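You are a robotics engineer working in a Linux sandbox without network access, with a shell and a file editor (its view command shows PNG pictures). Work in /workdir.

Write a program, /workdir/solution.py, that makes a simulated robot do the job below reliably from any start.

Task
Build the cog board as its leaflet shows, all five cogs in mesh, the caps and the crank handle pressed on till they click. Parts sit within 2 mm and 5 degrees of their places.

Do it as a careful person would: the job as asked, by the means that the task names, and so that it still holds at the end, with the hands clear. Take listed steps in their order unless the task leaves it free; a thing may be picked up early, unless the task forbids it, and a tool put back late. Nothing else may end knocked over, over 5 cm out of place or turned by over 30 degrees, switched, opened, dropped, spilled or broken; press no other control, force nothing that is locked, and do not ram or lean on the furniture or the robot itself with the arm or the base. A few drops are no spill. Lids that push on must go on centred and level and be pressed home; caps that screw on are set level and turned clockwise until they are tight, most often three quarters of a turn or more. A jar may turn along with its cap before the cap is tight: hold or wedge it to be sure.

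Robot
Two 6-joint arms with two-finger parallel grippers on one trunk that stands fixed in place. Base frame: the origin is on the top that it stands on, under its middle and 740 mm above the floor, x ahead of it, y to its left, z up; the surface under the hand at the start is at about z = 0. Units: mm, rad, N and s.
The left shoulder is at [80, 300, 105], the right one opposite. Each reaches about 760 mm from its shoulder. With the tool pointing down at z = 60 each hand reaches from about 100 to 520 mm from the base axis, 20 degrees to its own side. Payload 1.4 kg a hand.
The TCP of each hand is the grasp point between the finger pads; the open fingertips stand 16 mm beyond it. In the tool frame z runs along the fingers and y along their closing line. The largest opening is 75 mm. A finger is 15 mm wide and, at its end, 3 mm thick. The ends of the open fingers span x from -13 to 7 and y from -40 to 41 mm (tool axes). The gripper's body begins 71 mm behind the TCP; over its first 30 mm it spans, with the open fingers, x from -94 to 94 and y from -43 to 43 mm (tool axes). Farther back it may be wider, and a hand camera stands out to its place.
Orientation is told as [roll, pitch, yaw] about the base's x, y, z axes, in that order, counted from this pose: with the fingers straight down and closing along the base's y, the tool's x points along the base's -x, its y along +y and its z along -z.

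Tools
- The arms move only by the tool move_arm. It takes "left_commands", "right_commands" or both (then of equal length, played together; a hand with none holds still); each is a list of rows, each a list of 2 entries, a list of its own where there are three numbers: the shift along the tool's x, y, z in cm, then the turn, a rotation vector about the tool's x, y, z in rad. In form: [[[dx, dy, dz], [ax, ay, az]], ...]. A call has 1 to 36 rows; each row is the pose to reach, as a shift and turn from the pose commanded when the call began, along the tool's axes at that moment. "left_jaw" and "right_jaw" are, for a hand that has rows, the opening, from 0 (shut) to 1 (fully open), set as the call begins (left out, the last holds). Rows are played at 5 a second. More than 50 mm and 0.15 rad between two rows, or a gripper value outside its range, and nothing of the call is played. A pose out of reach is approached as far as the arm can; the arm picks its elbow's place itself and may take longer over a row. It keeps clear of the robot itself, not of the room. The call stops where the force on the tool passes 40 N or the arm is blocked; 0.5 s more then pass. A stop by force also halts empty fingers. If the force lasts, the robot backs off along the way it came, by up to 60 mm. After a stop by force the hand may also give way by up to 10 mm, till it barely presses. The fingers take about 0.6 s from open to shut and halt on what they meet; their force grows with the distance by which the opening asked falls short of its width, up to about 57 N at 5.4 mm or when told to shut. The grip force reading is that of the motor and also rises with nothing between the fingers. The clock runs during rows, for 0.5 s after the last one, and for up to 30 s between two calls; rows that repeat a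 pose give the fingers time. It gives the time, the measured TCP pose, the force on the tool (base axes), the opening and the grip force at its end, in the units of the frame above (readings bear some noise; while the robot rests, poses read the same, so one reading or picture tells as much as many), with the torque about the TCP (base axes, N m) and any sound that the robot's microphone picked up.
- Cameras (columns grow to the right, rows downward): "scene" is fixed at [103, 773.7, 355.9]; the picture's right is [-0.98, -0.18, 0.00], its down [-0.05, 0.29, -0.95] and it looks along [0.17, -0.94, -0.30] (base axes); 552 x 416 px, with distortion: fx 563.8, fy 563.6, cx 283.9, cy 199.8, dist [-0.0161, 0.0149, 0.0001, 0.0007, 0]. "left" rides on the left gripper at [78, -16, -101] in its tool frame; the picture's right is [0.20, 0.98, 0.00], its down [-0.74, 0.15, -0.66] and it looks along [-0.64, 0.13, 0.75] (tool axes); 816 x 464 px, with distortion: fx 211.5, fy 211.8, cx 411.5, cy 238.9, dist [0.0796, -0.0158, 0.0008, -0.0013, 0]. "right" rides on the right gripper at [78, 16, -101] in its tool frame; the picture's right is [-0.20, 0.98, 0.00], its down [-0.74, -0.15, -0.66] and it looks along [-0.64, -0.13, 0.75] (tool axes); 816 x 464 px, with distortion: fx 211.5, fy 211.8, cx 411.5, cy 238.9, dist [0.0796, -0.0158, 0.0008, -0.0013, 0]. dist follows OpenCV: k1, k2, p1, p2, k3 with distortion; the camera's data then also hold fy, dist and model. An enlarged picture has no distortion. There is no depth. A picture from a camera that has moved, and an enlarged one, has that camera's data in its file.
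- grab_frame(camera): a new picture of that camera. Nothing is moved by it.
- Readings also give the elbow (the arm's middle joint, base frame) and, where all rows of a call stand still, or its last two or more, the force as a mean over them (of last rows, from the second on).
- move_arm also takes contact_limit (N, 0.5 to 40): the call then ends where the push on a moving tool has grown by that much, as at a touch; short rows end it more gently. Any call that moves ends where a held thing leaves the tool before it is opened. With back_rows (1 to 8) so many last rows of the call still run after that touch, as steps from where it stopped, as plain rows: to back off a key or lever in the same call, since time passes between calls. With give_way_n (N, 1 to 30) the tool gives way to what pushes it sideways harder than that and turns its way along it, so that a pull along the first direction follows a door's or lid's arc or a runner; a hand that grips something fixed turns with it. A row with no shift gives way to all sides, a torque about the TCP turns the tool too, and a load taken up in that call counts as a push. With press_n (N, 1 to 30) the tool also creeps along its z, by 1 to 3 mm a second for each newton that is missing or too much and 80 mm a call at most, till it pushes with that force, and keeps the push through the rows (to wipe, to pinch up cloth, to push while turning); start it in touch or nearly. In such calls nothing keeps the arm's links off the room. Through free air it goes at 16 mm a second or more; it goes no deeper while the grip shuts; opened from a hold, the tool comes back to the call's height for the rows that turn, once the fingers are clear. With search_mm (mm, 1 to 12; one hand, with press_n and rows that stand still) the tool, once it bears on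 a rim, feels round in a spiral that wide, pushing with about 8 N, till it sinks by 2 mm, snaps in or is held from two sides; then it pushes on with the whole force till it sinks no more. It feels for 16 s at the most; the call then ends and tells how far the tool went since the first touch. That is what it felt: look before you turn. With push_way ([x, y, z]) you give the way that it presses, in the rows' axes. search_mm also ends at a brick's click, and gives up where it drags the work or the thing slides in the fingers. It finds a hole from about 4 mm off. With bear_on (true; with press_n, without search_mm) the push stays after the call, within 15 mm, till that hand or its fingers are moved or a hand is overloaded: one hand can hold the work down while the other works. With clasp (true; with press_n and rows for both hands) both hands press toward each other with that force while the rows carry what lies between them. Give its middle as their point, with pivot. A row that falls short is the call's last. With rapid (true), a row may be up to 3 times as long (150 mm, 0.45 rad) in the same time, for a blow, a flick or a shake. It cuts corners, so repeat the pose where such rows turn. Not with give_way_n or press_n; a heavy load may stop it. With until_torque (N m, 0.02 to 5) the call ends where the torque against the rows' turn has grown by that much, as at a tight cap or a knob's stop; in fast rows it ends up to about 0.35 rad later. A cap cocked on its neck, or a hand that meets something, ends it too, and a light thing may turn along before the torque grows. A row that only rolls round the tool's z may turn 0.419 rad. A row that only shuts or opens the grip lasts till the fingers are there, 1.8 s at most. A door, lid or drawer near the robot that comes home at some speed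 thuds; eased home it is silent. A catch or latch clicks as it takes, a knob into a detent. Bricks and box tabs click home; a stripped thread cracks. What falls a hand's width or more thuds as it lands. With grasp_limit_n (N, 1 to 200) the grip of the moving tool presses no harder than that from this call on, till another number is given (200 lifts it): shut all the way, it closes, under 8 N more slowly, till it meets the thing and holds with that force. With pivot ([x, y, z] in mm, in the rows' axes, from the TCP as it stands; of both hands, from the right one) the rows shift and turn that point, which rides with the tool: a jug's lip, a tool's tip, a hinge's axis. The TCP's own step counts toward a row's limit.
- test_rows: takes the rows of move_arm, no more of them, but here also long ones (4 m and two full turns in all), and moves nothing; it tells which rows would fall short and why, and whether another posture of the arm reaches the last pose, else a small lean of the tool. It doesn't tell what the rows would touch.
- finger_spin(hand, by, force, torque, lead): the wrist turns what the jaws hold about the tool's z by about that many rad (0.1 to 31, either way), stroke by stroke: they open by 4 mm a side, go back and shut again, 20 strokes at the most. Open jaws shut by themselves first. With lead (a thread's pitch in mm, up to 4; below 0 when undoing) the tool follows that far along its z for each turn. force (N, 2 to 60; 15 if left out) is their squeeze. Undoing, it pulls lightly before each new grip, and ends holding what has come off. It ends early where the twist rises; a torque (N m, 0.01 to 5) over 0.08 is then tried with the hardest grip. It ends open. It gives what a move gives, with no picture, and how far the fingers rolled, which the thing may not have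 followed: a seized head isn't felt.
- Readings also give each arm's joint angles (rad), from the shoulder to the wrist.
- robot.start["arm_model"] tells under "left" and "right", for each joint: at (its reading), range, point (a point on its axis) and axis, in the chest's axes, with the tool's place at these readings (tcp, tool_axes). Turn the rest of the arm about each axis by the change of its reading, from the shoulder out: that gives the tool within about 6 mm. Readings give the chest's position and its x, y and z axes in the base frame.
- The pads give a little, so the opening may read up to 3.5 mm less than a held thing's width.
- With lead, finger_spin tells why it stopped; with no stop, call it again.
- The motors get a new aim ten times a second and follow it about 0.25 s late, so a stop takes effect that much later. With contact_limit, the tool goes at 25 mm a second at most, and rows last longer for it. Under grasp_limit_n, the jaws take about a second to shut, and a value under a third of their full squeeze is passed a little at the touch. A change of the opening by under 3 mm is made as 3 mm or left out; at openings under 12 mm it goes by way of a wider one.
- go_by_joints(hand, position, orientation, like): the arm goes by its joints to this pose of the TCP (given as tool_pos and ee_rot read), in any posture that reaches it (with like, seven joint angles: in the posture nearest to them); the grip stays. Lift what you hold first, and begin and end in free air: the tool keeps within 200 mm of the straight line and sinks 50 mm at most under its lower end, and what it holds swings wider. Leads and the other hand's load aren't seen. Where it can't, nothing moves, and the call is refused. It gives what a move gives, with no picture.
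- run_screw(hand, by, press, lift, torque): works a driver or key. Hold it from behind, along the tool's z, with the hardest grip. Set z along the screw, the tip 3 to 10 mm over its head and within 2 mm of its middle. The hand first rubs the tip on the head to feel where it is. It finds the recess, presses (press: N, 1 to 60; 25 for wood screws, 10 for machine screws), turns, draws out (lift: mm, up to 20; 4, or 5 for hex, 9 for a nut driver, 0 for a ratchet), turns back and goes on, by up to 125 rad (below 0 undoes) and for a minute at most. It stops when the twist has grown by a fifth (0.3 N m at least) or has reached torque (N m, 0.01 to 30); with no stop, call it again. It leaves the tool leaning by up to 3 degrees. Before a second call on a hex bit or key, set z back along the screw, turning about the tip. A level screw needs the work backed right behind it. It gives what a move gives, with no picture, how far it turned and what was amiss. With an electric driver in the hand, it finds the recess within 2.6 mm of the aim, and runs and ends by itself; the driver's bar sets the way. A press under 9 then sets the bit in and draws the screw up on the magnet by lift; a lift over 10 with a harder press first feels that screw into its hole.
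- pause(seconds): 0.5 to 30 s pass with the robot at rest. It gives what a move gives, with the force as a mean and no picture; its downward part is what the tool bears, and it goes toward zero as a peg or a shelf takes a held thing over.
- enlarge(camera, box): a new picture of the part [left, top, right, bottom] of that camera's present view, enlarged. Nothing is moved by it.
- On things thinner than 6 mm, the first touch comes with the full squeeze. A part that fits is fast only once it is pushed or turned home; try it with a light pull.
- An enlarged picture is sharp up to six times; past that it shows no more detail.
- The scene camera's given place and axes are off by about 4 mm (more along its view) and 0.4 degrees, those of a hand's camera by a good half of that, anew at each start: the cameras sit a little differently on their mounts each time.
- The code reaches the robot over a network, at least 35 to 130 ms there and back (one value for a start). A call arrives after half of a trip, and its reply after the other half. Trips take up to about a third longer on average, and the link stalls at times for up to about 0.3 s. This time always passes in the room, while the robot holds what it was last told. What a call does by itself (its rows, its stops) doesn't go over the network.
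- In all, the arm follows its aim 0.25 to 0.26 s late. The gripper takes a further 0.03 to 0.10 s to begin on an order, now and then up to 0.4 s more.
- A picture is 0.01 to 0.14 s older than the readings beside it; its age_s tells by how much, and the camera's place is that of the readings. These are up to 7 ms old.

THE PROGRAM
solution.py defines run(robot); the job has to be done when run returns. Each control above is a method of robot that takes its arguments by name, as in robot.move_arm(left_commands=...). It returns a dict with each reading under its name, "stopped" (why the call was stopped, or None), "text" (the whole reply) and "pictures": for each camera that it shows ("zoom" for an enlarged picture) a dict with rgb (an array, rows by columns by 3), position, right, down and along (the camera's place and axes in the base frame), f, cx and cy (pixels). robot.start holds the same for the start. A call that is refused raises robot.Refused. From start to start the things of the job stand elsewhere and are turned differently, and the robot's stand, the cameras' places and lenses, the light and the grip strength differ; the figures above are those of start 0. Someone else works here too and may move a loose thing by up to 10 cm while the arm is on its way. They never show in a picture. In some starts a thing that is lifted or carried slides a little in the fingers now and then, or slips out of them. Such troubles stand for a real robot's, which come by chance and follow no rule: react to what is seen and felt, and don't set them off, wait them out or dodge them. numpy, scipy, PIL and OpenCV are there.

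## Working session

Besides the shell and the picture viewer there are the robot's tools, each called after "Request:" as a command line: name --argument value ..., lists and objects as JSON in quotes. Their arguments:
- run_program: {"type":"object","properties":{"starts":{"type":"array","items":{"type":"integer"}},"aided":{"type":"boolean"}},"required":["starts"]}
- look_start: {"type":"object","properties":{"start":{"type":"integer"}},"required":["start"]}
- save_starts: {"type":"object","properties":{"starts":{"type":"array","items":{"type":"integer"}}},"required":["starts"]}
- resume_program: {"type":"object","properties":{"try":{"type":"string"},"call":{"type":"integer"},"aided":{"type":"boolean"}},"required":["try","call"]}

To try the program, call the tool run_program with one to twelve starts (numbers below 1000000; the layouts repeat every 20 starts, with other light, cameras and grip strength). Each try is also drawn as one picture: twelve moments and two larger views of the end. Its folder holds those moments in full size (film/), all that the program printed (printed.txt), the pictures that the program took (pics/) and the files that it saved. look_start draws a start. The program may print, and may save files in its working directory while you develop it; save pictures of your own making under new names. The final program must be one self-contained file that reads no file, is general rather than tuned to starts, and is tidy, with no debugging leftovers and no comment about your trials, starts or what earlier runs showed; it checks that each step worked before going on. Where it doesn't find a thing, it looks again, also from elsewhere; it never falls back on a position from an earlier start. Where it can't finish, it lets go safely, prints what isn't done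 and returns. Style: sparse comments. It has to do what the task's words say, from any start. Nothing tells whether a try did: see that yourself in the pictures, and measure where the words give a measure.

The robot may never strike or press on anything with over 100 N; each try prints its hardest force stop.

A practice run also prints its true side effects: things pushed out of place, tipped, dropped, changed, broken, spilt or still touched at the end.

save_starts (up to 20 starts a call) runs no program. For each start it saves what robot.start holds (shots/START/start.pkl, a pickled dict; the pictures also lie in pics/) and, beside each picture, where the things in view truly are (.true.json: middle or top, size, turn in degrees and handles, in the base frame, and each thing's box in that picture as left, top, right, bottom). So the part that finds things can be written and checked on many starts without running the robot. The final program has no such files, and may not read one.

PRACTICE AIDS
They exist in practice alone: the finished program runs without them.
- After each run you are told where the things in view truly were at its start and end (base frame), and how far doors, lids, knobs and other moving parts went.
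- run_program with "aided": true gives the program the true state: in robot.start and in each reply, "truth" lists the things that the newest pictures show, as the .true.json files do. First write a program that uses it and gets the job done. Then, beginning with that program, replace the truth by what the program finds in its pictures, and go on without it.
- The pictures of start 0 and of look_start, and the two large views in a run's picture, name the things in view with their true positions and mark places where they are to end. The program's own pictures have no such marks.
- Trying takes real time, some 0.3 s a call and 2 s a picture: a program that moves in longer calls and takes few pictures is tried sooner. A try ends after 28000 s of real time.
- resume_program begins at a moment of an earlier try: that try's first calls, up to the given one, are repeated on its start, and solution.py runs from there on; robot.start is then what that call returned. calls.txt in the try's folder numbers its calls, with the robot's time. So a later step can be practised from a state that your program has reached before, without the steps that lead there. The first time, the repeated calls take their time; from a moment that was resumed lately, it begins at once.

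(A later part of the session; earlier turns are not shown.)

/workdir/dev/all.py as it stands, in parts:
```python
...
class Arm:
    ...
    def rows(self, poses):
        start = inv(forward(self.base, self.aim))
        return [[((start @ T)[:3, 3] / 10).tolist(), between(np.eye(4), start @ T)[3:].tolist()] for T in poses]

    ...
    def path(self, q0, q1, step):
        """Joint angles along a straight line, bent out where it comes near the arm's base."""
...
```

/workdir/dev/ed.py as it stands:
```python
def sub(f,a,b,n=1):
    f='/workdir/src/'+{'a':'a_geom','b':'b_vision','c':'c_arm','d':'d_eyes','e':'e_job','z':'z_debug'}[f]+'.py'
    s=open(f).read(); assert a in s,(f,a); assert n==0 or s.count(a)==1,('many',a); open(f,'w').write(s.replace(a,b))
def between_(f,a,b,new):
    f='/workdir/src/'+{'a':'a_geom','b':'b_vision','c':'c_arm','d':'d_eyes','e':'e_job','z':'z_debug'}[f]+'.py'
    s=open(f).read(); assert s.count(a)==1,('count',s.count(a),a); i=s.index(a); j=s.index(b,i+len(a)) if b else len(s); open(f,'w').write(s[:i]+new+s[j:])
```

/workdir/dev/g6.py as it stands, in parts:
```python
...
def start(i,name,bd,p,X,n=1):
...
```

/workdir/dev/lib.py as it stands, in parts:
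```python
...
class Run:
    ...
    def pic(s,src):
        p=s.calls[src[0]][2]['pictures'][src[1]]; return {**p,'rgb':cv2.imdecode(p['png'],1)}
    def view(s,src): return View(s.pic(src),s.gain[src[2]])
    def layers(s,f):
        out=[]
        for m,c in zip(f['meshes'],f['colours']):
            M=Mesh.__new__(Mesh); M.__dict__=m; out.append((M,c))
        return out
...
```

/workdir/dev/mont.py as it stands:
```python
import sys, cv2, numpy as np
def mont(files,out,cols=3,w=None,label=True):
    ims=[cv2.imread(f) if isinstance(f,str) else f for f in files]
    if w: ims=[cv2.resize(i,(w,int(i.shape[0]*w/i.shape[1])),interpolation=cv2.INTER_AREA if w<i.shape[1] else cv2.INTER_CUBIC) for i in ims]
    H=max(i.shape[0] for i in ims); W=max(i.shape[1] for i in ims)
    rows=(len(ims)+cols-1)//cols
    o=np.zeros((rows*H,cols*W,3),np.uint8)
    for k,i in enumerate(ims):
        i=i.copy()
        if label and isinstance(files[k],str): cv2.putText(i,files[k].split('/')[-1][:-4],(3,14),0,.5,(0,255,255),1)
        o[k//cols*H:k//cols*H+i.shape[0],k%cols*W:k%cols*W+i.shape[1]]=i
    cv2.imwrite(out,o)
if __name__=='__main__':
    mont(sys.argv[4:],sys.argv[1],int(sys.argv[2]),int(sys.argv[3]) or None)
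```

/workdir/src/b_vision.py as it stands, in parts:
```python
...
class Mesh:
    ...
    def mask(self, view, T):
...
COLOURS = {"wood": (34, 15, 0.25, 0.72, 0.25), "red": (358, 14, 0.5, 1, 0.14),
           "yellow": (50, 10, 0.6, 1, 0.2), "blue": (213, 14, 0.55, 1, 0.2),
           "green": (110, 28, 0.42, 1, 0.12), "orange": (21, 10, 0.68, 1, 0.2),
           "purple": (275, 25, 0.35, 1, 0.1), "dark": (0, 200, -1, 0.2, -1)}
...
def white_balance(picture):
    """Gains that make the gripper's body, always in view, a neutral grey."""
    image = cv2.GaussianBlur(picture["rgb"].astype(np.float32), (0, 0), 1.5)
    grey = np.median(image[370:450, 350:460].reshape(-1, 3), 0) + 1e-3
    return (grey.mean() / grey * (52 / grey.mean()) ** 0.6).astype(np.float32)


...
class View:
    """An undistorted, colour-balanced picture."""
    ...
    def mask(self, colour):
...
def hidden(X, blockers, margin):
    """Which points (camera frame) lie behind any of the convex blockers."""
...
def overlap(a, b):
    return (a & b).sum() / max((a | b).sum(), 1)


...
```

```bash
cd /workdir; for s in 100 102 104; do d=runs/021_start$s; ls $d | grep -v '^d[0-9]' | tr '\n' ' '; ls $d | grep '^d[0-9]' | tail -1; ls $d/pics 2>/dev/null | tail -1; cat $d/printed.txt 2>/dev/null | tail -12; done; d=runs/021_start105; python3 dev/mont.py dev/m.png 3 520 $(ls $d/d059_* | tail -2) $(ls $d/d068_* | tail -2 | head -1) $(ls $d/d071_* | sed -n 3p) $(ls runs/021_start103/d*white* | tail -1) runs/021_start103/film/$(ls runs/021_start103/film | tail -1)
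```

```text
pics printed.txt solution.py d382_68_load.jpg
423_zoom.png
scenario {'drop': {'1': [0.0, 65, 0, 0], '5': [0.0, 55, 0, 0], '10': [0.0, 75, 0, 0]}, 'weak': ['6', '10']}
test drop
the yellow cog has slipped out
test drop
the cap has slipped out
the cap is not between the fingers
pics printed.txt solution.py d329_72_load.jpg
368_zoom.png
scenario {'drop': {'2': [0.35, 115, 0, 0], '8': [0.3, 110, 1.1, 1.57], '10': [0.3, 120, 0.8, -1.57]}}
test drop
the blue cog has slipped out
the green cog does not go down its peg
pics printed.txt solution.py d397_88_orange.jpg
456_right.png
scenario {'drop': {'4': [0.75, 115, 0, 0], '9': [0.2, 110, 1.2, -1.0], '10': [0.6, 125, 0.3, 0]}}
the yellow cog is not between the fingers
the yellow cog is not where it was
the orange cog is not where it was
no orange cog was found
no orange cog was found
no orange cog was found
test drop
the orange cog has slipped out
```

View /workdir/dev/m.png

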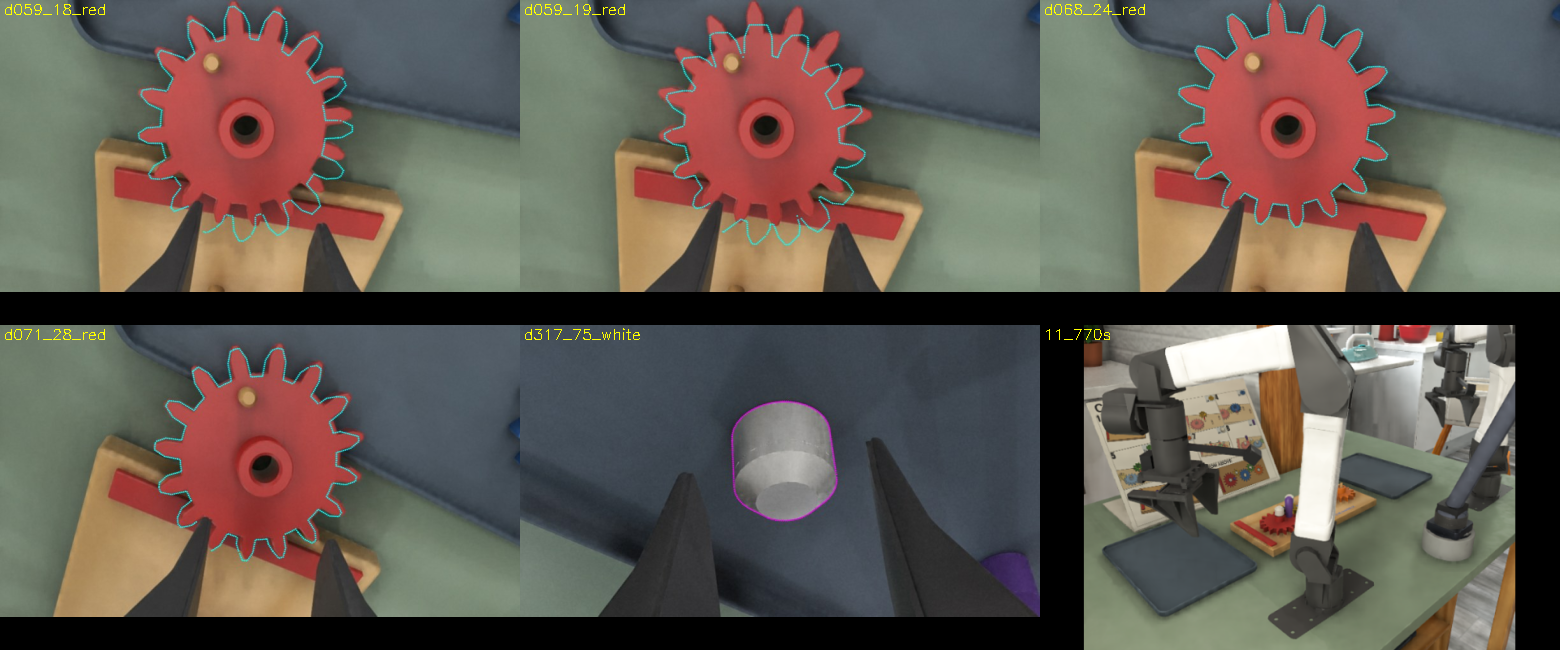

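```bash
cd /workdir; d=runs/021_start104; ls $d | grep '^d[0-9]' | sed 's/.jpg//' | tr '\n' ' ' | cut -c1-2500; echo; grep -h "truly" -r runs/020_start104/*.txt | head -3 | cut -c1-1500; cat runs/020_start104/printed.txt | head
```

```text
d005_01_mount d007_02_mount d009_03_noboard d013_04_noboard d014_05_mount d016_06_mount d036_07_pegs d036_08_pegs d036_09_pegs d036_10_pegs d045_11_noboard d053_12_noboard d055_13_noboard d057_14_noboard d059_15_noboard d062_16_noboard d064_17_noboard d068_18_red d071_19_red d073_20_red d079_21_load d082_22_load d095_23_red d098_24_yellow d100_25_yellow d107_26_yellow d120_27_yellow d123_28_yellow d125_29_yellow d133_30_load d133_31_red d136_32_load d136_33_red d151_34_yellow d154_35_blue d156_36_blue d165_37_load d165_38_yellow d168_39_load d168_40_yellow d184_41_blue d188_42_green d191_43_green d197_44_load d197_45_blue d200_46_load d200_47_blue d210_48_green d213_49_orange d226_50_noboard d230_51_noboard d232_52_noboard d234_53_noboard d236_54_noboard d238_55_noboard d241_56_noboard d243_57_noboard d252_58_noboard d270_59_noboard d274_60_noboard d276_61_noboard d278_62_noboard d280_63_noboard d282_64_noboard d285_65_noboard d287_66_noboard d296_67_noboard d314_68_noboard d318_69_noboard d320_70_noboard d322_71_noboard d324_72_noboard d326_73_noboard d329_74_noboard d331_75_noboard d340_76_noboard d358_77_noboard d362_78_noboard d364_79_noboard d366_80_noboard d368_81_noboard d370_82_noboard d373_83_noboard d375_84_noboard d384_85_noboard d392_86_orange d395_87_orange d397_88_orange 

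scenario {'drop': {'4': [0.75, 115, 0, 0], '9': [0.2, 110, 1.2, -1.0], '10': [0.6, 125, 0.3, 0]}}
test drop
the orange cog has slipped out
test drop
the cap has slipped out
there is no free place for the cap
there is no free place for the cap
there is no free place for the cap
there is no free place for the cap
there is no free place for the cap
```

```bash
cd /workdir; d=runs/021_start104; ls $d/pics | grep png | awk -F_ '$1>=90 && $1<=135' | tr '\n' ' '; python3 dev/mont.py dev/m.png 3 520 $d/d098_24_yellow.jpg $d/d100_25_yellow.jpg $d/d107_26_yellow.jpg $d/d120_27_yellow.jpg $d/d123_28_yellow.jpg $d/d213_49_orange.jpg $d/d392_86_orange.jpg $d/d395_87_orange.jpg runs/020_start104/film/00_0s.png
```

```text
091_zoom.png 097_right.png 098_zoom.png 100_right.png 101_zoom.png 115_right.png 116_zoom.png 118_right.png 119_zoom.png 122_zoom.png 129_right.png 130_zoom.png 
```

View /workdir/dev/m.png

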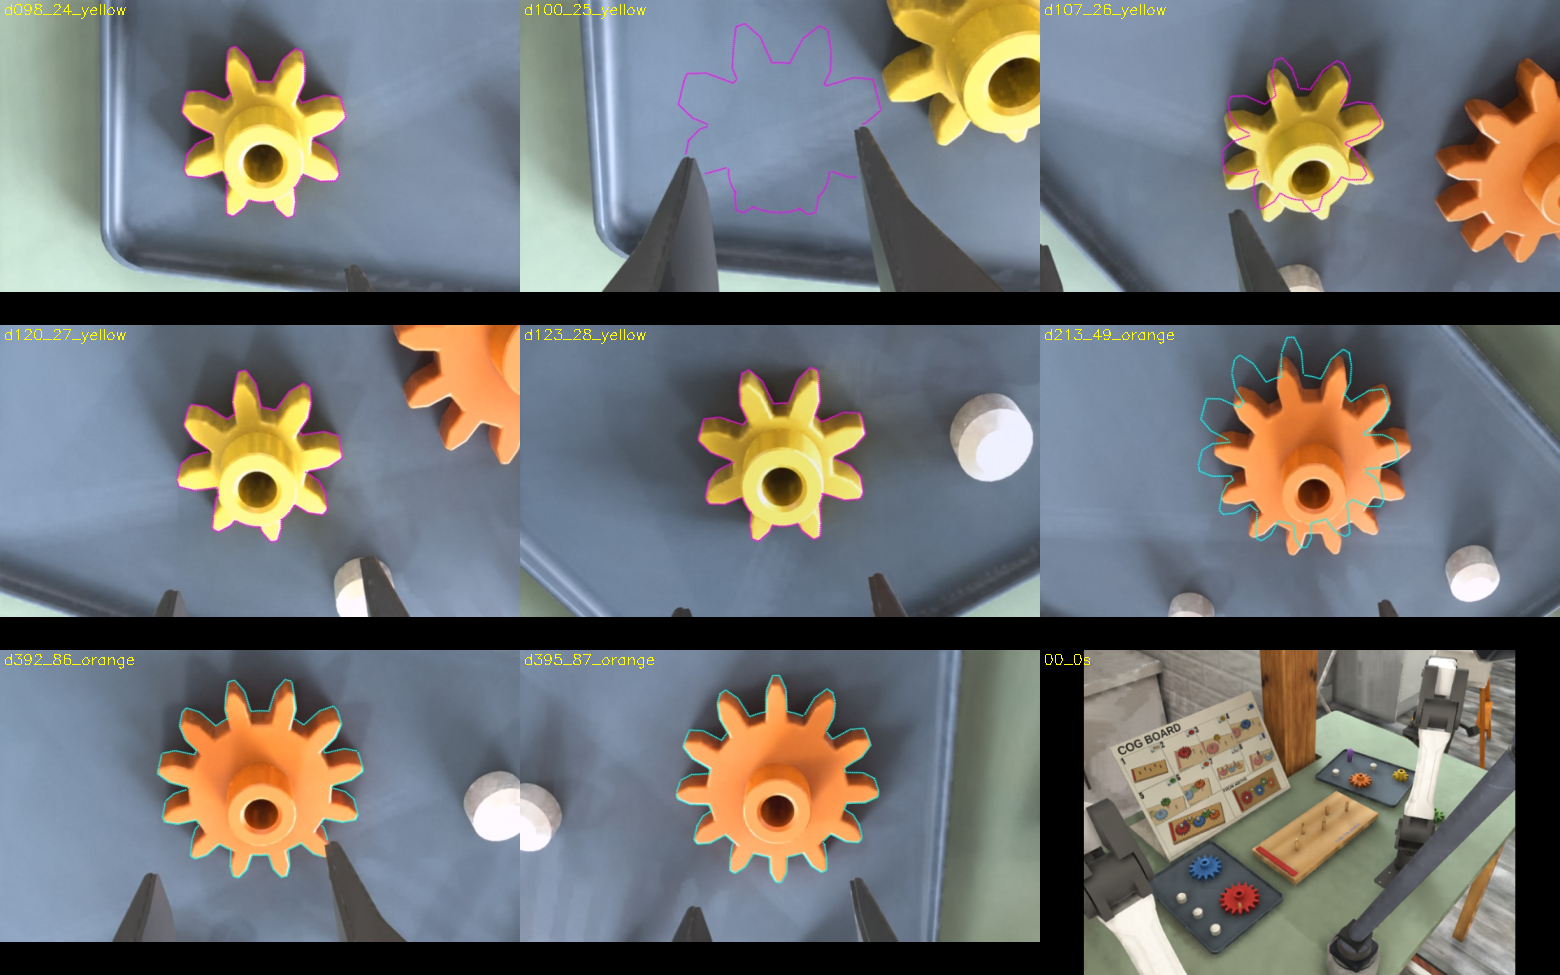

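```bash
cd /workdir/dev; ls ../runs/021_start104/pics | grep png | awk -F_ '$1>=200 && $1<=260' | tr '\n' ' '; cat ../runs/021_start104/pics/116_zoom.json | head -c 600; cat > t6.py <<'EOF'
from lib import *
R=Run('020_start104'); print(R.gain)
import os
def load(n):
    j=json.load(open(n[:-4]+'.json')) if os.path.exists(n[:-4]+'.json') else {}
    rgb=cv2.imread(n)[...,::-1].copy()
    return rgb,j
fs=[f for f in sorted(glob.glob('../runs/021_start104/pics/*.png')) if int(os.path.basename(f)[:3]) in (100,101,206,207,208,209,210,211,212,213,214,215,216,217,218,219)]
ims=[]
for f in fs[:6]:
    rgb,j=load(f)
    v=View(dict(rgb=rgb,f=211,cx=408,cy=232),R.gain['right'])
    im=np.clip(v.image,0,255).astype(np.uint8)[...,::-1].copy()
    h,s,val=v.hsv
    for c,hh in (('orange',21),('yellow',50)):
        m=(np.abs(h-hh)<11)&(s>0.45)
        if m.sum()>300: print(f[-14:],c,m.sum(),'in mask %.2f'%v.mask(c)[m].mean(),'h',np.percentile(h[m],[10,50,90]),'s',np.percentile(s[m],[10,50,90]),'v',np.percentile(val[m],[10,50,90]))
    im[v.mask('orange')>0]=(255,0,0); im[v.mask('yellow')>0]=(255,0,255)
    cv2.imwrite('/tmp/k%d.png'%len(ims),im); ims.append('/tmp/k%d.png'%len(ims))
os.system('python3 mont.py m.png 3 520 '+' '.join(ims))
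EOF
python3 t6.py
```

```text
213_right.png 214_zoom.png 217_right.png 218_zoom.png 222_zoom.png 227_right.png 228_zoom.png 230_right.png 231_zoom.png 241_right.png 242_zoom.png 244_right.png 245_zoom.png 252_right.png 254_right.png 256_right.png 259_left.png {"position": [277.5, -227.1, 206.3], "right": [-0.9963, 0.0719, 0.0453], "down": [0.0835, 0.7263, 0.6823], "along": [0.0161, 0.6837, -0.7297], "f": 602.7, "cx": 404.3, "cy": 410.4, "age_s": 0.038}{'left': array([0.78, 0.92, 1.04], dtype=float32), 'right': array([1.01, 0.98, 1.04], dtype=float32)}
/100_right.png orange 22169 in mask 0.05 h [19.28 30.08 31.58] s [0.46 0.49 0.59] v [0.49 0.66 0.72]
/100_right.png yellow 365 in mask 0.50 h [39.54 40.55 41.37] s [0.5  0.62 0.66] v [0.37 0.51 0.59]
s/101_zoom.png orange 21088 in mask 0.01 h [15.45 30.73 31.67] s [0.46 0.48 0.59] v [0.57 0.7  0.77]
/213_right.png orange 43684 in mask 0.08 h [22.01 26.61 31.45] s [0.47 0.63 0.68] v [0.44 0.6  0.73]
/213_right.png yellow 1346 in mask 0.90 h [40.96 43.46 44.81] s [0.63 0.74 0.83] v [0.33 0.57 0.72]
s/214_zoom.png orange 33777 in mask 0.03 h [19.72 30.16 31.63] s [0.46 0.51 0.6 ] v [0.43 0.64 0.81]
s/214_zoom.png yellow 9530 in mask 0.93 h [40.86 43.9  45.12] s [0.67 0.75 0.82] v [0.43 0.73 0.87]
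/217_right.png orange 14136 in mask 0.55 h [17.34 24.7  30.62] s [0.51 0.76 0.88] v [0.32 0.64 0.93]
```

View /workdir/dev/m.png

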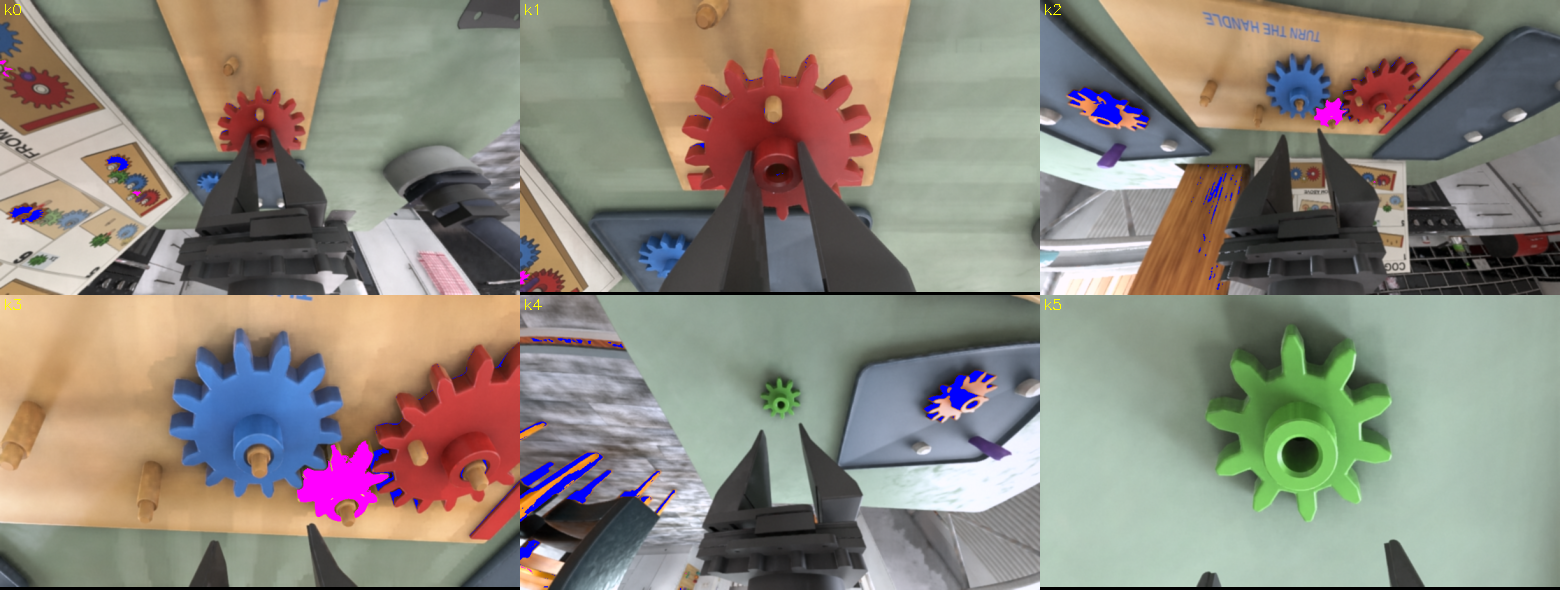

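```bash
cd /workdir/dev; cat > t7.py <<'EOF'
from lib import *
import os
out={}
seen=set()
for d in sorted(glob.glob('../runs/0*'),reverse=True):
    name=os.path.basename(d); st=name.split('start')[1]
    if st in seen or not os.path.exists(d+'/fits.pkl'): continue
    try: R=Run(name) if False else None
    except Exception: continue
    R=Run.__new__(Run); R.start,R.calls=pickle.load(open(d+'/rec.pkl','rb')); R.fits=pickle.load(open(d+'/fits.pkl','rb'))
    R.gain={k:white_balance(R.start['pictures'][k]) for k in ('left','right')}
    seen.add(st); rows=[]
    for f in R.fits:
        if f['quality']<0.7 or f['views'][-1] is None: continue
        if f['who'] not in ('measure','fit_board','see_load'): continue
        if f['who']=='fit_board' and f['n']%3: continue
        try: v=R.view(f['views'][-1]); mesh,c=R.layers(f)[0]
        except Exception as e: continue
        m=cv2.erode(mesh.mask(v,f['pose']),np.ones((5,5),np.uint8))&v.valid
        yy,xx=np.nonzero(m)
        if len(yy)<200: continue
        k=np.random.choice(len(yy),min(600,len(yy)),replace=False); yy,xx=yy[k],xx[k]
        X=np.c_[(np.c_[xx,yy]-v.centre)/v.f,np.ones(len(xx))]*f['pose'][2,3]
        free=~hidden(X*(1.0 if c!='board' else 1.0),f['blockers'],3)
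        rows.append((c,f['who'],f['by'],f['views'][-1][2],R.gain[f['views'][-1][2]],v.image[yy[free],xx[free]]/R.gain[f['views'][-1][2]]))
    out[st]=rows; print(name,len(rows),end='; ',flush=True)
pickle.dump(out,open('colours.pkl','wb'))
EOF
time python3 t7.py; cat > t6.py <<'EOF'
from lib import *
R=Run('020_start104')
for n in ('244_right','245_zoom','116_zoom'):
    rgb=cv2.imread('../runs/021_start104/pics/%s.png'%n)[...,::-1].copy()
    v=View(dict(rgb=rgb,f=211,cx=408,cy=232),R.gain['right']); h,s,val=v.hsv
    for c,hh in (('orange',21),('yellow',50)):
        m=(np.abs(h-hh)<9)&(s>0.4)&(val>0.8)
        if m.sum()>300: print(n,c,m.sum(),'in mask %.2f'%v.mask(c)[m].mean(),'h',np.percentile(h[m],[10,50,90]),'s',np.percentile(s[m],[10,50,90]),'rgb',np.percentile(rgb[m],[10,50,90],axis=0).ravel())
EOF
python3 t6.py
```

```text
021_start105 11; 021_start103 111; 021_start101 93; 020_start104 82; 020_start102 83; 020_start100 79; 019_start70 72; 019_start69 64; 019_start67 76; 019_start65 75; 019_start64 69; 019_start63 86; 019_start62 76; 019_start48 70; 019_start33 74; 018_start39 68; 018_start28 70; 018_start18 71; 018_start17 77; 018_start14 67; 018_start13 80; 017_start7 71; 017_start6 76; 017_start5 84; 017_start4 73; 017_start3 78; 017_start2 81; 017_start1 73; 017_start0 78; 016_start9 76; 016_start15 73; 016_start11 79; 016_start10 75; 014_start12 77; 013_start19 70; 013_start16 82; 012_start8 93; 244_right orange 1130 in mask 0.52 h [22.31 23.73 25.12] s [0.62 0.68 0.72] rgb [204. 120.  56. 211. 128.  65. 218. 137.  78.]
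245_zoom orange 41771 in mask 0.35 h [22.99 24.67 26.96] s [0.54 0.64 0.77] rgb [218. 119.  49. 252. 162.  87. 255. 180. 113.]
116_zoom orange 3118 in mask 0.00 h [29.39 29.8  29.97] s [0.41 0.43 0.44] rgb [202. 163. 112. 208. 167. 116. 214. 173. 121.]
real	0m54.008s
user	0m53.133s
sys	0m2.345s
```

```bash
cd /workdir/dev; cat > t8.py <<'EOF'
from lib import *
D=pickle.load(open('colours.pkl','rb'))
class V(View):
    def __init__(s,px):
        s.image=px.reshape(1,-1,3).astype(np.float32); s.valid=np.ones(s.image.shape[:2],np.uint8); s.hsv=cv2.split(cv2.cvtColor(s.image/255,cv2.COLOR_RGB2HSV)); s.masks={}
for c in ('red','yellow','blue','green','orange','white','purple','board'):
    rows=[(V(px*g),st,side,by,px) for st,r in D.items() for cc,who,by,side,g,px in r if cc==c and len(px)>100 and (c=='board' or by in('study_thing','see_thing','take'))]
    sh=np.array([v.mask(c).mean() for v,*_ in rows]); k=np.argsort(sh)
    h0=COLOURS.get('wood' if c=='board' else c,(0,))[0]
    med=np.array([[np.median((v.hsv[0]-h0+180)%360-180)+h0,np.percentile(v.hsv[1],15),np.median(v.hsv[1]),np.percentile(v.hsv[1],90),np.median(v.hsv[2]),(px.max(1)>250).mean()] for v,_,_,_,px in rows])
    print(c,len(rows),'share',np.percentile(sh,[0,2,10,50]),[rows[i][1]+rows[i][2][0] for i in k[:5]])
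    for j,n in enumerate(['hue','s15','s50','s90','v50','clip']): print('    ',n,np.percentile(med[:,j],[0,2,10,50,90,98,100]))
EOF
python3 t8.py
```

```text
red 120 share [0.86 0.95 0.96 0.97] ['28l', '63l', '7l', '10l', '0l']
     hue [360.46 360.55 360.95 361.27 361.5  361.57 361.72]
     s15 [0.52 0.55 0.56 0.64 0.66 0.68 0.68]
     s50 [0.56 0.58 0.63 0.68 0.7  0.71 0.71]
     s90 [0.63 0.64 0.69 0.72 0.74 0.75 0.77]
     v50 [0.44 0.51 0.56 0.62 0.76 0.86 0.99]
     clip [0. 0. 0. 0. 0. 0. 0.]
yellow 80 share [0.53 0.76 0.87 0.95] ['104r', '5r', '48r', '15r', '101r']
     hue [42.95 43.26 43.65 44.87 46.27 46.92 46.92]
     s15 [0.46 0.49 0.61 0.68 0.71 0.73 0.73]
     s50 [0.66 0.68 0.72 0.74 0.78 0.79 0.8 ]
     s90 [0.75 0.76 0.78 0.82 0.85 0.86 0.86]
     v50 [0.45 0.46 0.49 0.64 0.81 0.9  0.96]
     clip [0.   0.   0.   0.   0.   0.06 0.11]
blue 79 share [0.77 0.86 0.91 0.97] ['102l', '102l', '102l', '102l', '102l']
     hue [213.7  213.98 214.42 215.18 215.76 215.9  215.96]
     s15 [0.51 0.55 0.58 0.61 0.62 0.64 0.64]
     s50 [0.6  0.61 0.61 0.64 0.67 0.68 0.69]
     s90 [0.65 0.67 0.68 0.71 0.74 0.75 0.77]
     v50 [0.41 0.44 0.47 0.57 0.69 0.75 0.85]
     clip [0.   0.   0.   0.   0.   0.   0.07]
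green 86 share [0.66 0.72 0.81 0.95] ['17r', '48r', '1r', '10r', '9r']
     hue [101.44 102.49 103.08 104.41 106.06 107.55 108.94]
     s15 [0.23 0.3  0.39 0.48 0.51 0.53 0.54]
     s50 [0.49 0.5  0.52 0.54 0.57 0.59 0.6 ]
     s90 [0.56 0.56 0.57 0.62 0.65 0.67 0.69]
     v50 [0.31 0.35 0.39 0.47 0.57 0.66 0.69]
     clip [0.   0.   0.   0.   0.   0.   0.01]
orange 76 share [0.51 0.66 0.75 0.95] ['104r', '104r', '0r', '10r', '67r']
     hue [21.96 22.01 22.51 23.3  24.2  24.68 24.73]
     s15 [0.53 0.56 0.61 0.73 0.75 0.76 0.77]
     s50 [0.68 0.71 0.74 0.78 0.8  0.81 0.83]
     s90 [0.78 0.79 0.8  0.85 0.89 0.91 0.91]
     v50 [0.56 0.6  0.63 0.76 0.86 0.95 0.99]
     clip [0.   0.   0.   0.   0.01 0.07 0.51]
white 385 share [0.58 0.75 0.84 0.98] ['16l', '33l', '7l', '48r', '33l']
     hue [-165.07  -85.66   23.45   57.77  107.86  130.77  150.29]
     s15 [0.01 0.01 0.01 0.02 0.03 0.04 0.07]
     s50 [0.01 0.01 0.02 0.03 0.05 0.07 0.1 ]
     s90 [0.02 0.03 0.03 0.05 0.09 0.11 0.16]
     v50 [0.44 0.47 0.52 0.73 0.91 1.01 1.09]
     clip [0.   0.   0.   0.   0.26 0.53 0.77]
purple 81 share [0.66 0.84 0.85 0.98] ['101r', '65r', '16r', '0r', '18r']
     hue [260.76 261.27 262.53 264.07 266.13 266.4  267.87]
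     s15 [0.24 0.33 0.36 0.44 0.49 0.51 0.51]
     s50 [0.45 0.49 0.5  0.52 0.53 0.54 0.54]
     s90 [0.51 0.52 0.53 0.54 0.56 0.56 0.57]
     v50 [0.27 0.38 0.4  0.5  0.63 0.69 0.71]
     clip [0.   0.   0.   0.   0.   0.   0.07]
board 525 share [0.42 0.68 0.83 0.97] ['19r', '19r', '2l', '7l', '17l']
     hue [ 2.4  29.87 31.39 33.64 35.24 35.93 36.82]
     s15 [0.31 0.33 0.36 0.4  0.42 0.44 0.49]
     s50 [0.37 0.4  0.41 0.44 0.47 0.5  0.67]
     s90 [0.44 0.46 0.48 0.51 0.7  0.82 0.87]
     v50 [0.5  0.53 0.58 0.68 0.82 0.9  1.05]
     clip [0.   0.   0.   0.   0.   0.11 0.48]
```

Request:
save_starts --starts '[1000,1001,1002,1003,1004,1005,1006,1007,1008,1009,1010,1011,1012,1013,1014,1015,1016,1017,1018,1019]'

```text
shots/1000: start.pkl, pics/000_scene.true.json, pics/000_right.true.json, pics/000_left.true.json
shots/1001: start.pkl, pics/000_scene.true.json, pics/000_right.true.json, pics/000_left.true.json
shots/1002: start.pkl, pics/000_scene.true.json, pics/000_right.true.json, pics/000_left.true.json
shots/1003: start.pkl, pics/000_scene.true.json, pics/000_right.true.json, pics/000_left.true.json
shots/1004: start.pkl, pics/000_scene.true.json, pics/000_right.true.json, pics/000_left.true.json
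shots/1005: start.pkl, pics/000_scene.true.json, pics/000_right.true.json, pics/000_left.true.json
shots/1006: start.pkl, pics/000_scene.true.json, pics/000_right.true.json, pics/000_left.true.json
shots/1007: start.pkl, pics/000_scene.true.json, pics/000_right.true.json, pics/000_left.true.json
shots/1008: start.pkl, pics/000_scene.true.json, pics/000_right.true.json, pics/000_left.true.json
shots/1009: start.pkl, pics/000_scene.true.json, pics/000_right.true.json, pics/000_left.true.json
shots/1010: start.pkl, pics/000_scene.true.json, pics/000_right.true.json, pics/000_left.true.json
shots/1011: start.pkl, pics/000_scene.true.json, pics/000_right.true.json, pics/000_left.true.json
shots/1012: start.pkl, pics/000_scene.true.json, pics/000_right.true.json, pics/000_left.true.json
shots/1013: start.pkl, pics/000_scene.true.json, pics/000_right.true.json, pics/000_left.true.json
shots/1014: start.pkl, pics/000_scene.true.json, pics/000_right.true.json, pics/000_left.true.json
shots/1015: start.pkl, pics/000_scene.true.json, pics/000_right.true.json, pics/000_left.true.json
shots/1016: start.pkl, pics/000_scene.true.json, pics/000_right.true.json, pics/000_left.true.json
shots/1017: start.pkl, pics/000_scene.true.json, pics/000_right.true.json, pics/000_left.true.json
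shots/1018: start.pkl, pics/000_scene.true.json, pics/000_right.true.json, pics/000_left.true.json
shots/1019: start.pkl, pics/000_scene.true.json, pics/000_right.true.json, pics/000_left.true.json
```

```bash
cd /workdir; ls shots | wc -l; ls -R shots/0 | head -20; python3 -c "
import json,glob
j=json.load(open(sorted(glob.glob('shots/0/pics/*left*true.json'))[0])); print(str(j)[:700])"
```

```text
40
shots/0:
pics
start.pkl

shots/0/pics:
000_left.json
000_left.png
000_left.true.json
000_right.json
000_right.png
000_right.true.json
000_scene.json
000_scene.png
000_scene.true.json
{'time_s': 0.0, 'things': [{'name': 'cog board', 'centre': [290.0, -130.0, 29.0], 'size': [330.0, 150.0, 58.0], 'yaw': -90.0, 'tilt': 0, 'foot_top_z': [0.0, 58.0], 'box': [-24, -26, 44, 39]}, {'name': 'red cog', 'centre': [275.0, 150.0, 17.0], 'size': [89.0, 89.0, 26.0], 'yaw': 142.0, 'tilt': 0, 'foot_top_z': [4.0, 30.0], 'box': [198, -35, 244, -25]}, {'name': 'yellow cog', 'centre': [255.0, -380.0, 17.0], 'size': [49.0, 49.0, 26.0], 'yaw': -154.0, 'tilt': 0, 'foot_top_z': [4.0, 30.0]}, {'name': 'blue cog', 'centre': [405.0, 145.0, 17.0], 'size': [79.0, 78.0, 26.0], 'yaw': 68.0, 'tilt': 0, 'foot_top_z': [4.0, 30.0], 'box': [169, 63, 292, 175]}, {'name': 'green cog', 'centre': [99.0, -438.0, 
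```

```bash
cd /workdir/dev; cat > t9.py <<'EOF'
from lib import *
ims=[]
for st in range(1000,1020):
    S=pickle.load(open('../shots/%d/start.pkl'%st,'rb'))
    for side in ('left','right'):
        p=S['pictures'][side]; g=white_balance(p); v=View(p,g)
        ims.append(cv2.resize(np.clip(v.image,0,255).astype(np.uint8)[:330,100:716,::-1],None,fx=.33,fy=.33,interpolation=cv2.INTER_AREA))
cv2.imwrite('m.png',np.vstack([np.hstack(ims[k:k+8]) for k in range(0,40,8)]))
EOF
python3 t9.py
```

```text
(no output)
```

View /workdir/dev/m.png

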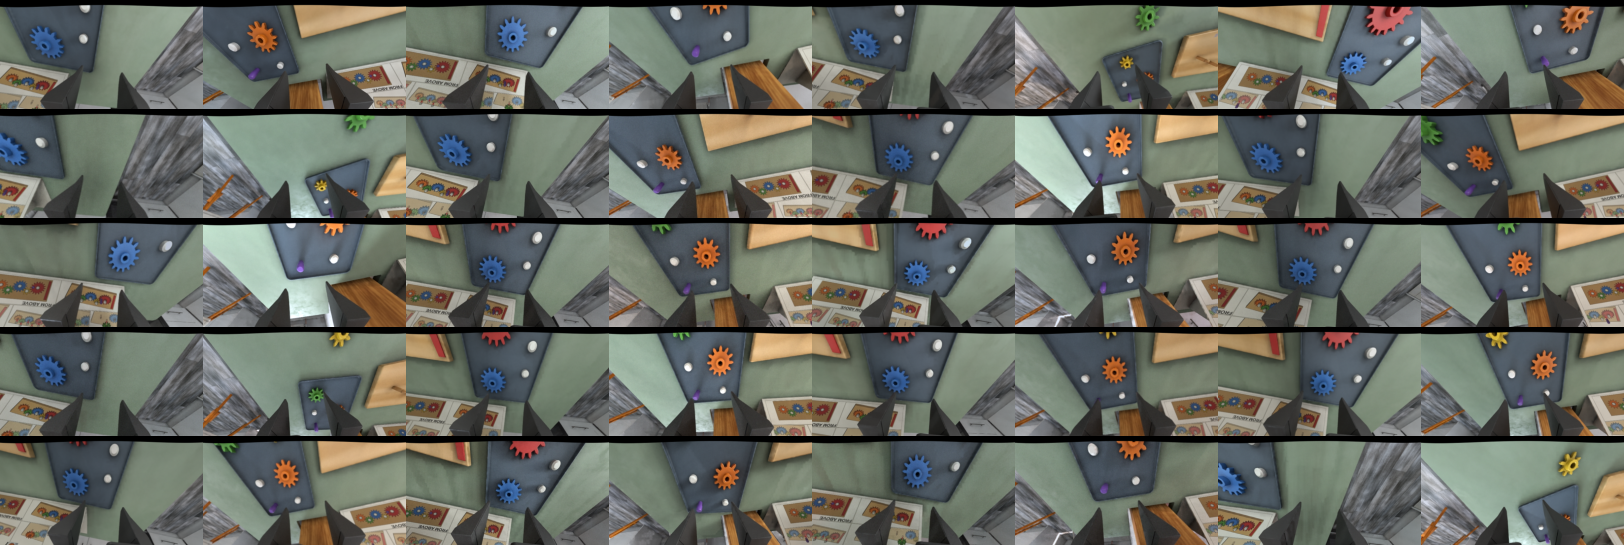

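```bash
cd /workdir/dev; cat > /tmp/p.py <<'EOF'
import sys; sys.path.insert(0,'/workdir/dev')
from ed import *
between_('b','''                hue, spread, low, high, value = COLOURS[colour]''','''            self.masks[colour] =''','''                hue, spread, low, high, value = COLOURS[colour]
                glare = np.clip(v - 0.65, 0, 0.35)
                found = (np.abs((h - hue + 180) % 360 - 180) < spread) & (s > low * (1 - glare)) & (s <= high) & (v > value)
                if colour == "dark":
                    found &= v < 0.38
''')
EOF
python3 /tmp/p.py; cat > t9.py <<'EOF'
from lib import *
ims=[]
def paint(v):
    im=np.clip(v.image,0,255).astype(np.uint8)[...,::-1].copy(); o=(im*0.35).astype(np.uint8)
    for c,col in (('wood',(60,110,140)),('red',(0,0,255)),('yellow',(0,255,255)),('blue',(255,0,0)),('green',(0,255,0)),('orange',(0,128,255)),('purple',(255,0,200)),('white',(255,255,255))): o[v.mask(c)>0]=col
    return np.hstack([im,o])
if __name__=='__main__':
  for st in (1006,1008,1013):
    S=pickle.load(open('../shots/%d/start.pkl'%st,'rb'))
    p=S['pictures']['right']; g=white_balance(p); v=View(p,g); print(st,g)
    h,s,val=v.hsv; m=(h>10)&(h<60)&(s>0.3)&(np.indices(h.shape)[0]<200); n,l,stt,_=cv2.connectedComponentsWithStats(m.astype(np.uint8)); 
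    for k in range(1,n):
        if stt[k,4]>800: mm=l==k; print('  ',stt[k],'h',np.percentile(h[mm],[10,50,90]),'s',np.percentile(s[mm],[10,50,90]),'v',np.percentile(val[mm],[10,50,90]),np.percentile(p['rgb'][mm],[50,90],axis=0).ravel())
    ims.append(paint(v)[:260])
  R=Run('020_start104')
  for n in ('245_zoom','116_zoom'):
    rgb=cv2.imread('../runs/021_start104/pics/%s.png'%n)[...,::-1].copy()
    ims.append(paint(View(dict(rgb=rgb,f=211,cx=408,cy=232),R.gain['right']))[60:420])
  cv2.imwrite('m.png',cv2.resize(np.vstack(ims),None,fx=.8,fy=.8,interpolation=cv2.INTER_AREA))
EOF
python3 t9.py; python3 t8.py | grep share
```

```text
1006 [1.   1.02 1.08]
   [  521     0   295   104 18692] h [33.25 33.88 34.66] s [0.39 0.42 0.45] v [0.62 0.87 0.92] [222. 177. 120. 236. 192. 133.]
   [ 374   52   81   95 4748] h [20.72 23.97 27.14] s [0.54 0.72 0.75] v [0.48 0.91 1.  ] [238. 133.  61. 255. 153.  78.]
   [ 34 149  66  51 916] h [23.61 26.17 27.39] s [0.44 0.8  0.84] v [0.54 0.58 0.61] [146. 141. 136. 201. 221. 194.]
1008 [1.05 1.07 1.13]
   [ 453   12   92   42 2055] h [20.57 25.33 26.76] s [0.48 0.69 0.72] v [0.06 0.92 1.04] [100.  92.  74. 252. 153.  97.]
   [ 744  118   46   64 1651] h [26.89 33.3  34.31] s [0.45 0.5  0.59] v [0.05 0.47 0.48] [172. 164. 143. 175. 167. 146.]
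   [ 60 147  63  53 892] h [24.41 27.41 28.42] s [0.45 0.84 0.87] v [0.55 0.61 0.64] [113.  114.5 113.  150.  150.  150. ]
   [ 504  177  136   23 1668] h [27.9  29.67 36.97] s [0.5  0.68 0.73] v [0.14 0.28 0.44] [ 76.  49.  22. 109.  70.  34.]
1013 [1.24 1.23 1.18]
   [  525     0   291   107 20190] h [32.7  33.7  34.63] s [0.39 0.42 0.46] v [0.56 0.87 0.92] [178. 147. 107. 188. 158. 120.]
   [ 397   55   81   94 4535] h [19.67 22.92 24.21] s [0.55 0.73 0.76] v [0.45 0.85 0.95] [176.  99.  50. 197. 113.  63.]
   [  34  140   84   60 1436] h [23.41 26.1  27.77] s [0.47 0.8  0.86] v [0.47 0.55 0.6 ] [105. 107. 115. 130. 148. 142.]
red 120 share [0.86 0.96 0.96 0.98] ['28l', '63l', '10l', '0l', '101l']
yellow 80 share [0.81 0.81 0.88 0.95] ['48r', '101r', '18r', '15r', '1r']
blue 79 share [0.77 0.86 0.91 0.97] ['102l', '102l', '102l', '102l', '102l']
green 86 share [0.67 0.72 0.81 0.95] ['48r', '17r', '1r', '10r', '9r']
orange 76 share [0.75 0.77 0.87 0.97] ['67r', '10r', '3r', '70r', '0r']
white 385 share [0.58 0.75 0.84 0.98] ['16l', '33l', '7l', '48r', '33l']
purple 81 share [0.66 0.84 0.86 0.98] ['101r', '16r', '0r', '18r', '5r']
board 525 share [0.42 0.68 0.83 0.97] ['19r', '19r', '2l', '7l', '17l']
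```

View /workdir/dev/m.png

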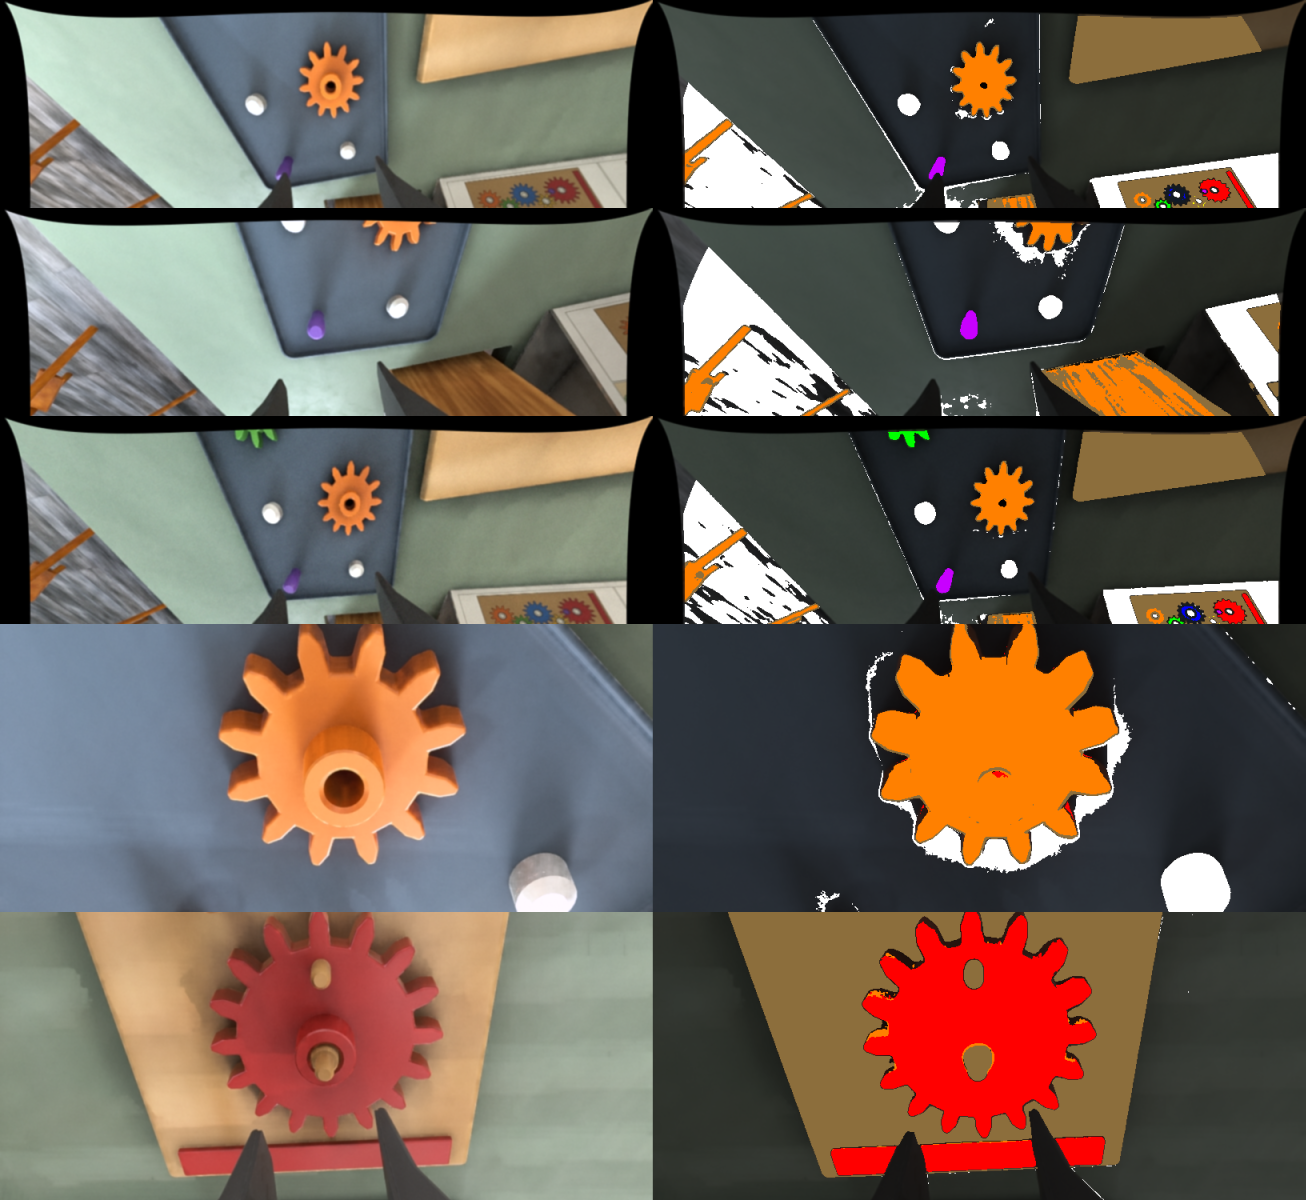

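```bash
cd /workdir/dev; cat > t10.py <<'EOF'
from lib import *
import os
seen=set(); rows=[]
for d in sorted(glob.glob('../runs/0*'),reverse=True):
    name=os.path.basename(d); st=name.split('start')[1]
    if st in seen or not os.path.exists(d+'/fits.pkl'): continue
    R=Run.__new__(Run); R.start,R.calls=pickle.load(open(d+'/rec.pkl','rb')); R.fits=pickle.load(open(d+'/fits.pkl','rb'))
    R.gain={k:white_balance(R.start['pictures'][k]) for k in ('left','right')}
    seen.add(st); done=set()
    for f in R.fits:
        if f['quality']<0.75 or f['who']!='measure' or f['by'] not in('study_thing','see_thing') or f['n'] in done: continue
        done.add(f['n']); src=f['views'][-1]; mesh,c=R.layers(f)[0]
        for s in (src,(src[0]-1,src[2],src[2])):
            try: p=R.pic(s)
            except KeyError: continue
            v=View(p,R.gain[src[2]]); m=mesh.mask(v,f['pose'])
            yy,xx=np.nonzero(m); r=int(0.6*(xx.max()-xx.min()))
            box=(slice(max(yy.min()-r,0),yy.max()+r),slice(max(xx.min()-r,0),xx.max()+r))
            hand=np.zeros_like(m)
            rows.append((name,f['n'],s[1]=='zoom',c,v.image[box].astype(np.float16),m[box],v.valid[box]))
pickle.dump(rows,open('crops.pkl','wb')); print(len(rows))
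EOF
python3 t10.py; cat > t11.py <<'EOF'
from lib import *
rows=pickle.load(open('crops.pkl','rb'))
class V(View):
    def __init__(s,im,valid):
        s.image=im.astype(np.float32); s.valid=valid; s.hsv=cv2.split(cv2.cvtColor(s.image/255,cv2.COLOR_RGB2HSV)); s.masks={}
def iou(v,c,m):
    col=cv2.morphologyEx((v.mask(c)>0).astype(np.uint8),cv2.MORPH_CLOSE,np.ones((3,3),np.uint8))
    n,l=cv2.connectedComponents(col); cnt=np.bincount(l[m>0],minlength=n); cnt[0]=0
    dark=(v.mask('dark')>0)&(v.hsv[2]<0.3)
    p=l==cnt.argmax(); return overlap(p,(m>0)&~dark),p
res=[]
for k,(name,n,z,c,im,m,valid) in enumerate(rows):
    v=V(im,valid); res.append((iou(v,c,m)[0],k))
ims=[]
for c in ('red','yellow','blue','green','orange','white','purple'):
    r=sorted(x for x in res if rows[x[1]][3]==c)
    print(c,len(r),np.percentile([x[0] for x in r],[0,1,3,10,50]),[(rows[k][0][:3]+'/'+rows[k][0][9:],rows[k][1]) for _,k in r[:3]])
    for s,k in r[:8 if c=='white' else 2 if c in('yellow','green','orange','purple') else 0]:
        name,n,z,c,im,m,valid=rows[k]; v=V(im,valid); o=np.clip(v.image,0,255).astype(np.uint8)[...,::-1].copy(); q=o.copy(); q[iou(v,c,m)[1]]=(255,0,255)
        t=cv2.resize(np.hstack([o,q]),(360,180)); cv2.putText(t,'%s %.2f'%(name,s),(3,12),0,.45,(0,255,255)); ims.append(t)
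cv2.imwrite('m.png',np.vstack([np.hstack(ims[k:k+4]) for k in range(0,16,4)]))
EOF
python3 t11.py
```

```text
950
red 162 [0.78 0.79 0.8  0.9  0.93] [('021/105', 68), ('021/105', 98), ('021/105', 119)]
yellow 82 [0.76 0.78 0.78 0.81 0.87] [('019/65', 84), ('019/70', 111), ('019/67', 99)]
blue 76 [0.82 0.82 0.84 0.88 0.92] [('020/102', 126), ('020/102', 126), ('020/102', 129)]
green 84 [0.81 0.81 0.82 0.83 0.88] [('016/10', 169), ('019/48', 149), ('017/1', 130)]
orange 78 [0.83 0.83 0.84 0.84 0.89] [('016/10', 198), ('013/19', 163), ('020/102', 190)]
white 384 [0.59 0.82 0.84 0.87 0.94] [('013/19', 246), ('013/19', 190), ('013/19', 220)]
purple 84 [0.75 0.77 0.79 0.87 0.94] [('021/101', 433), ('021/103', 427), ('017/3', 362)]
```

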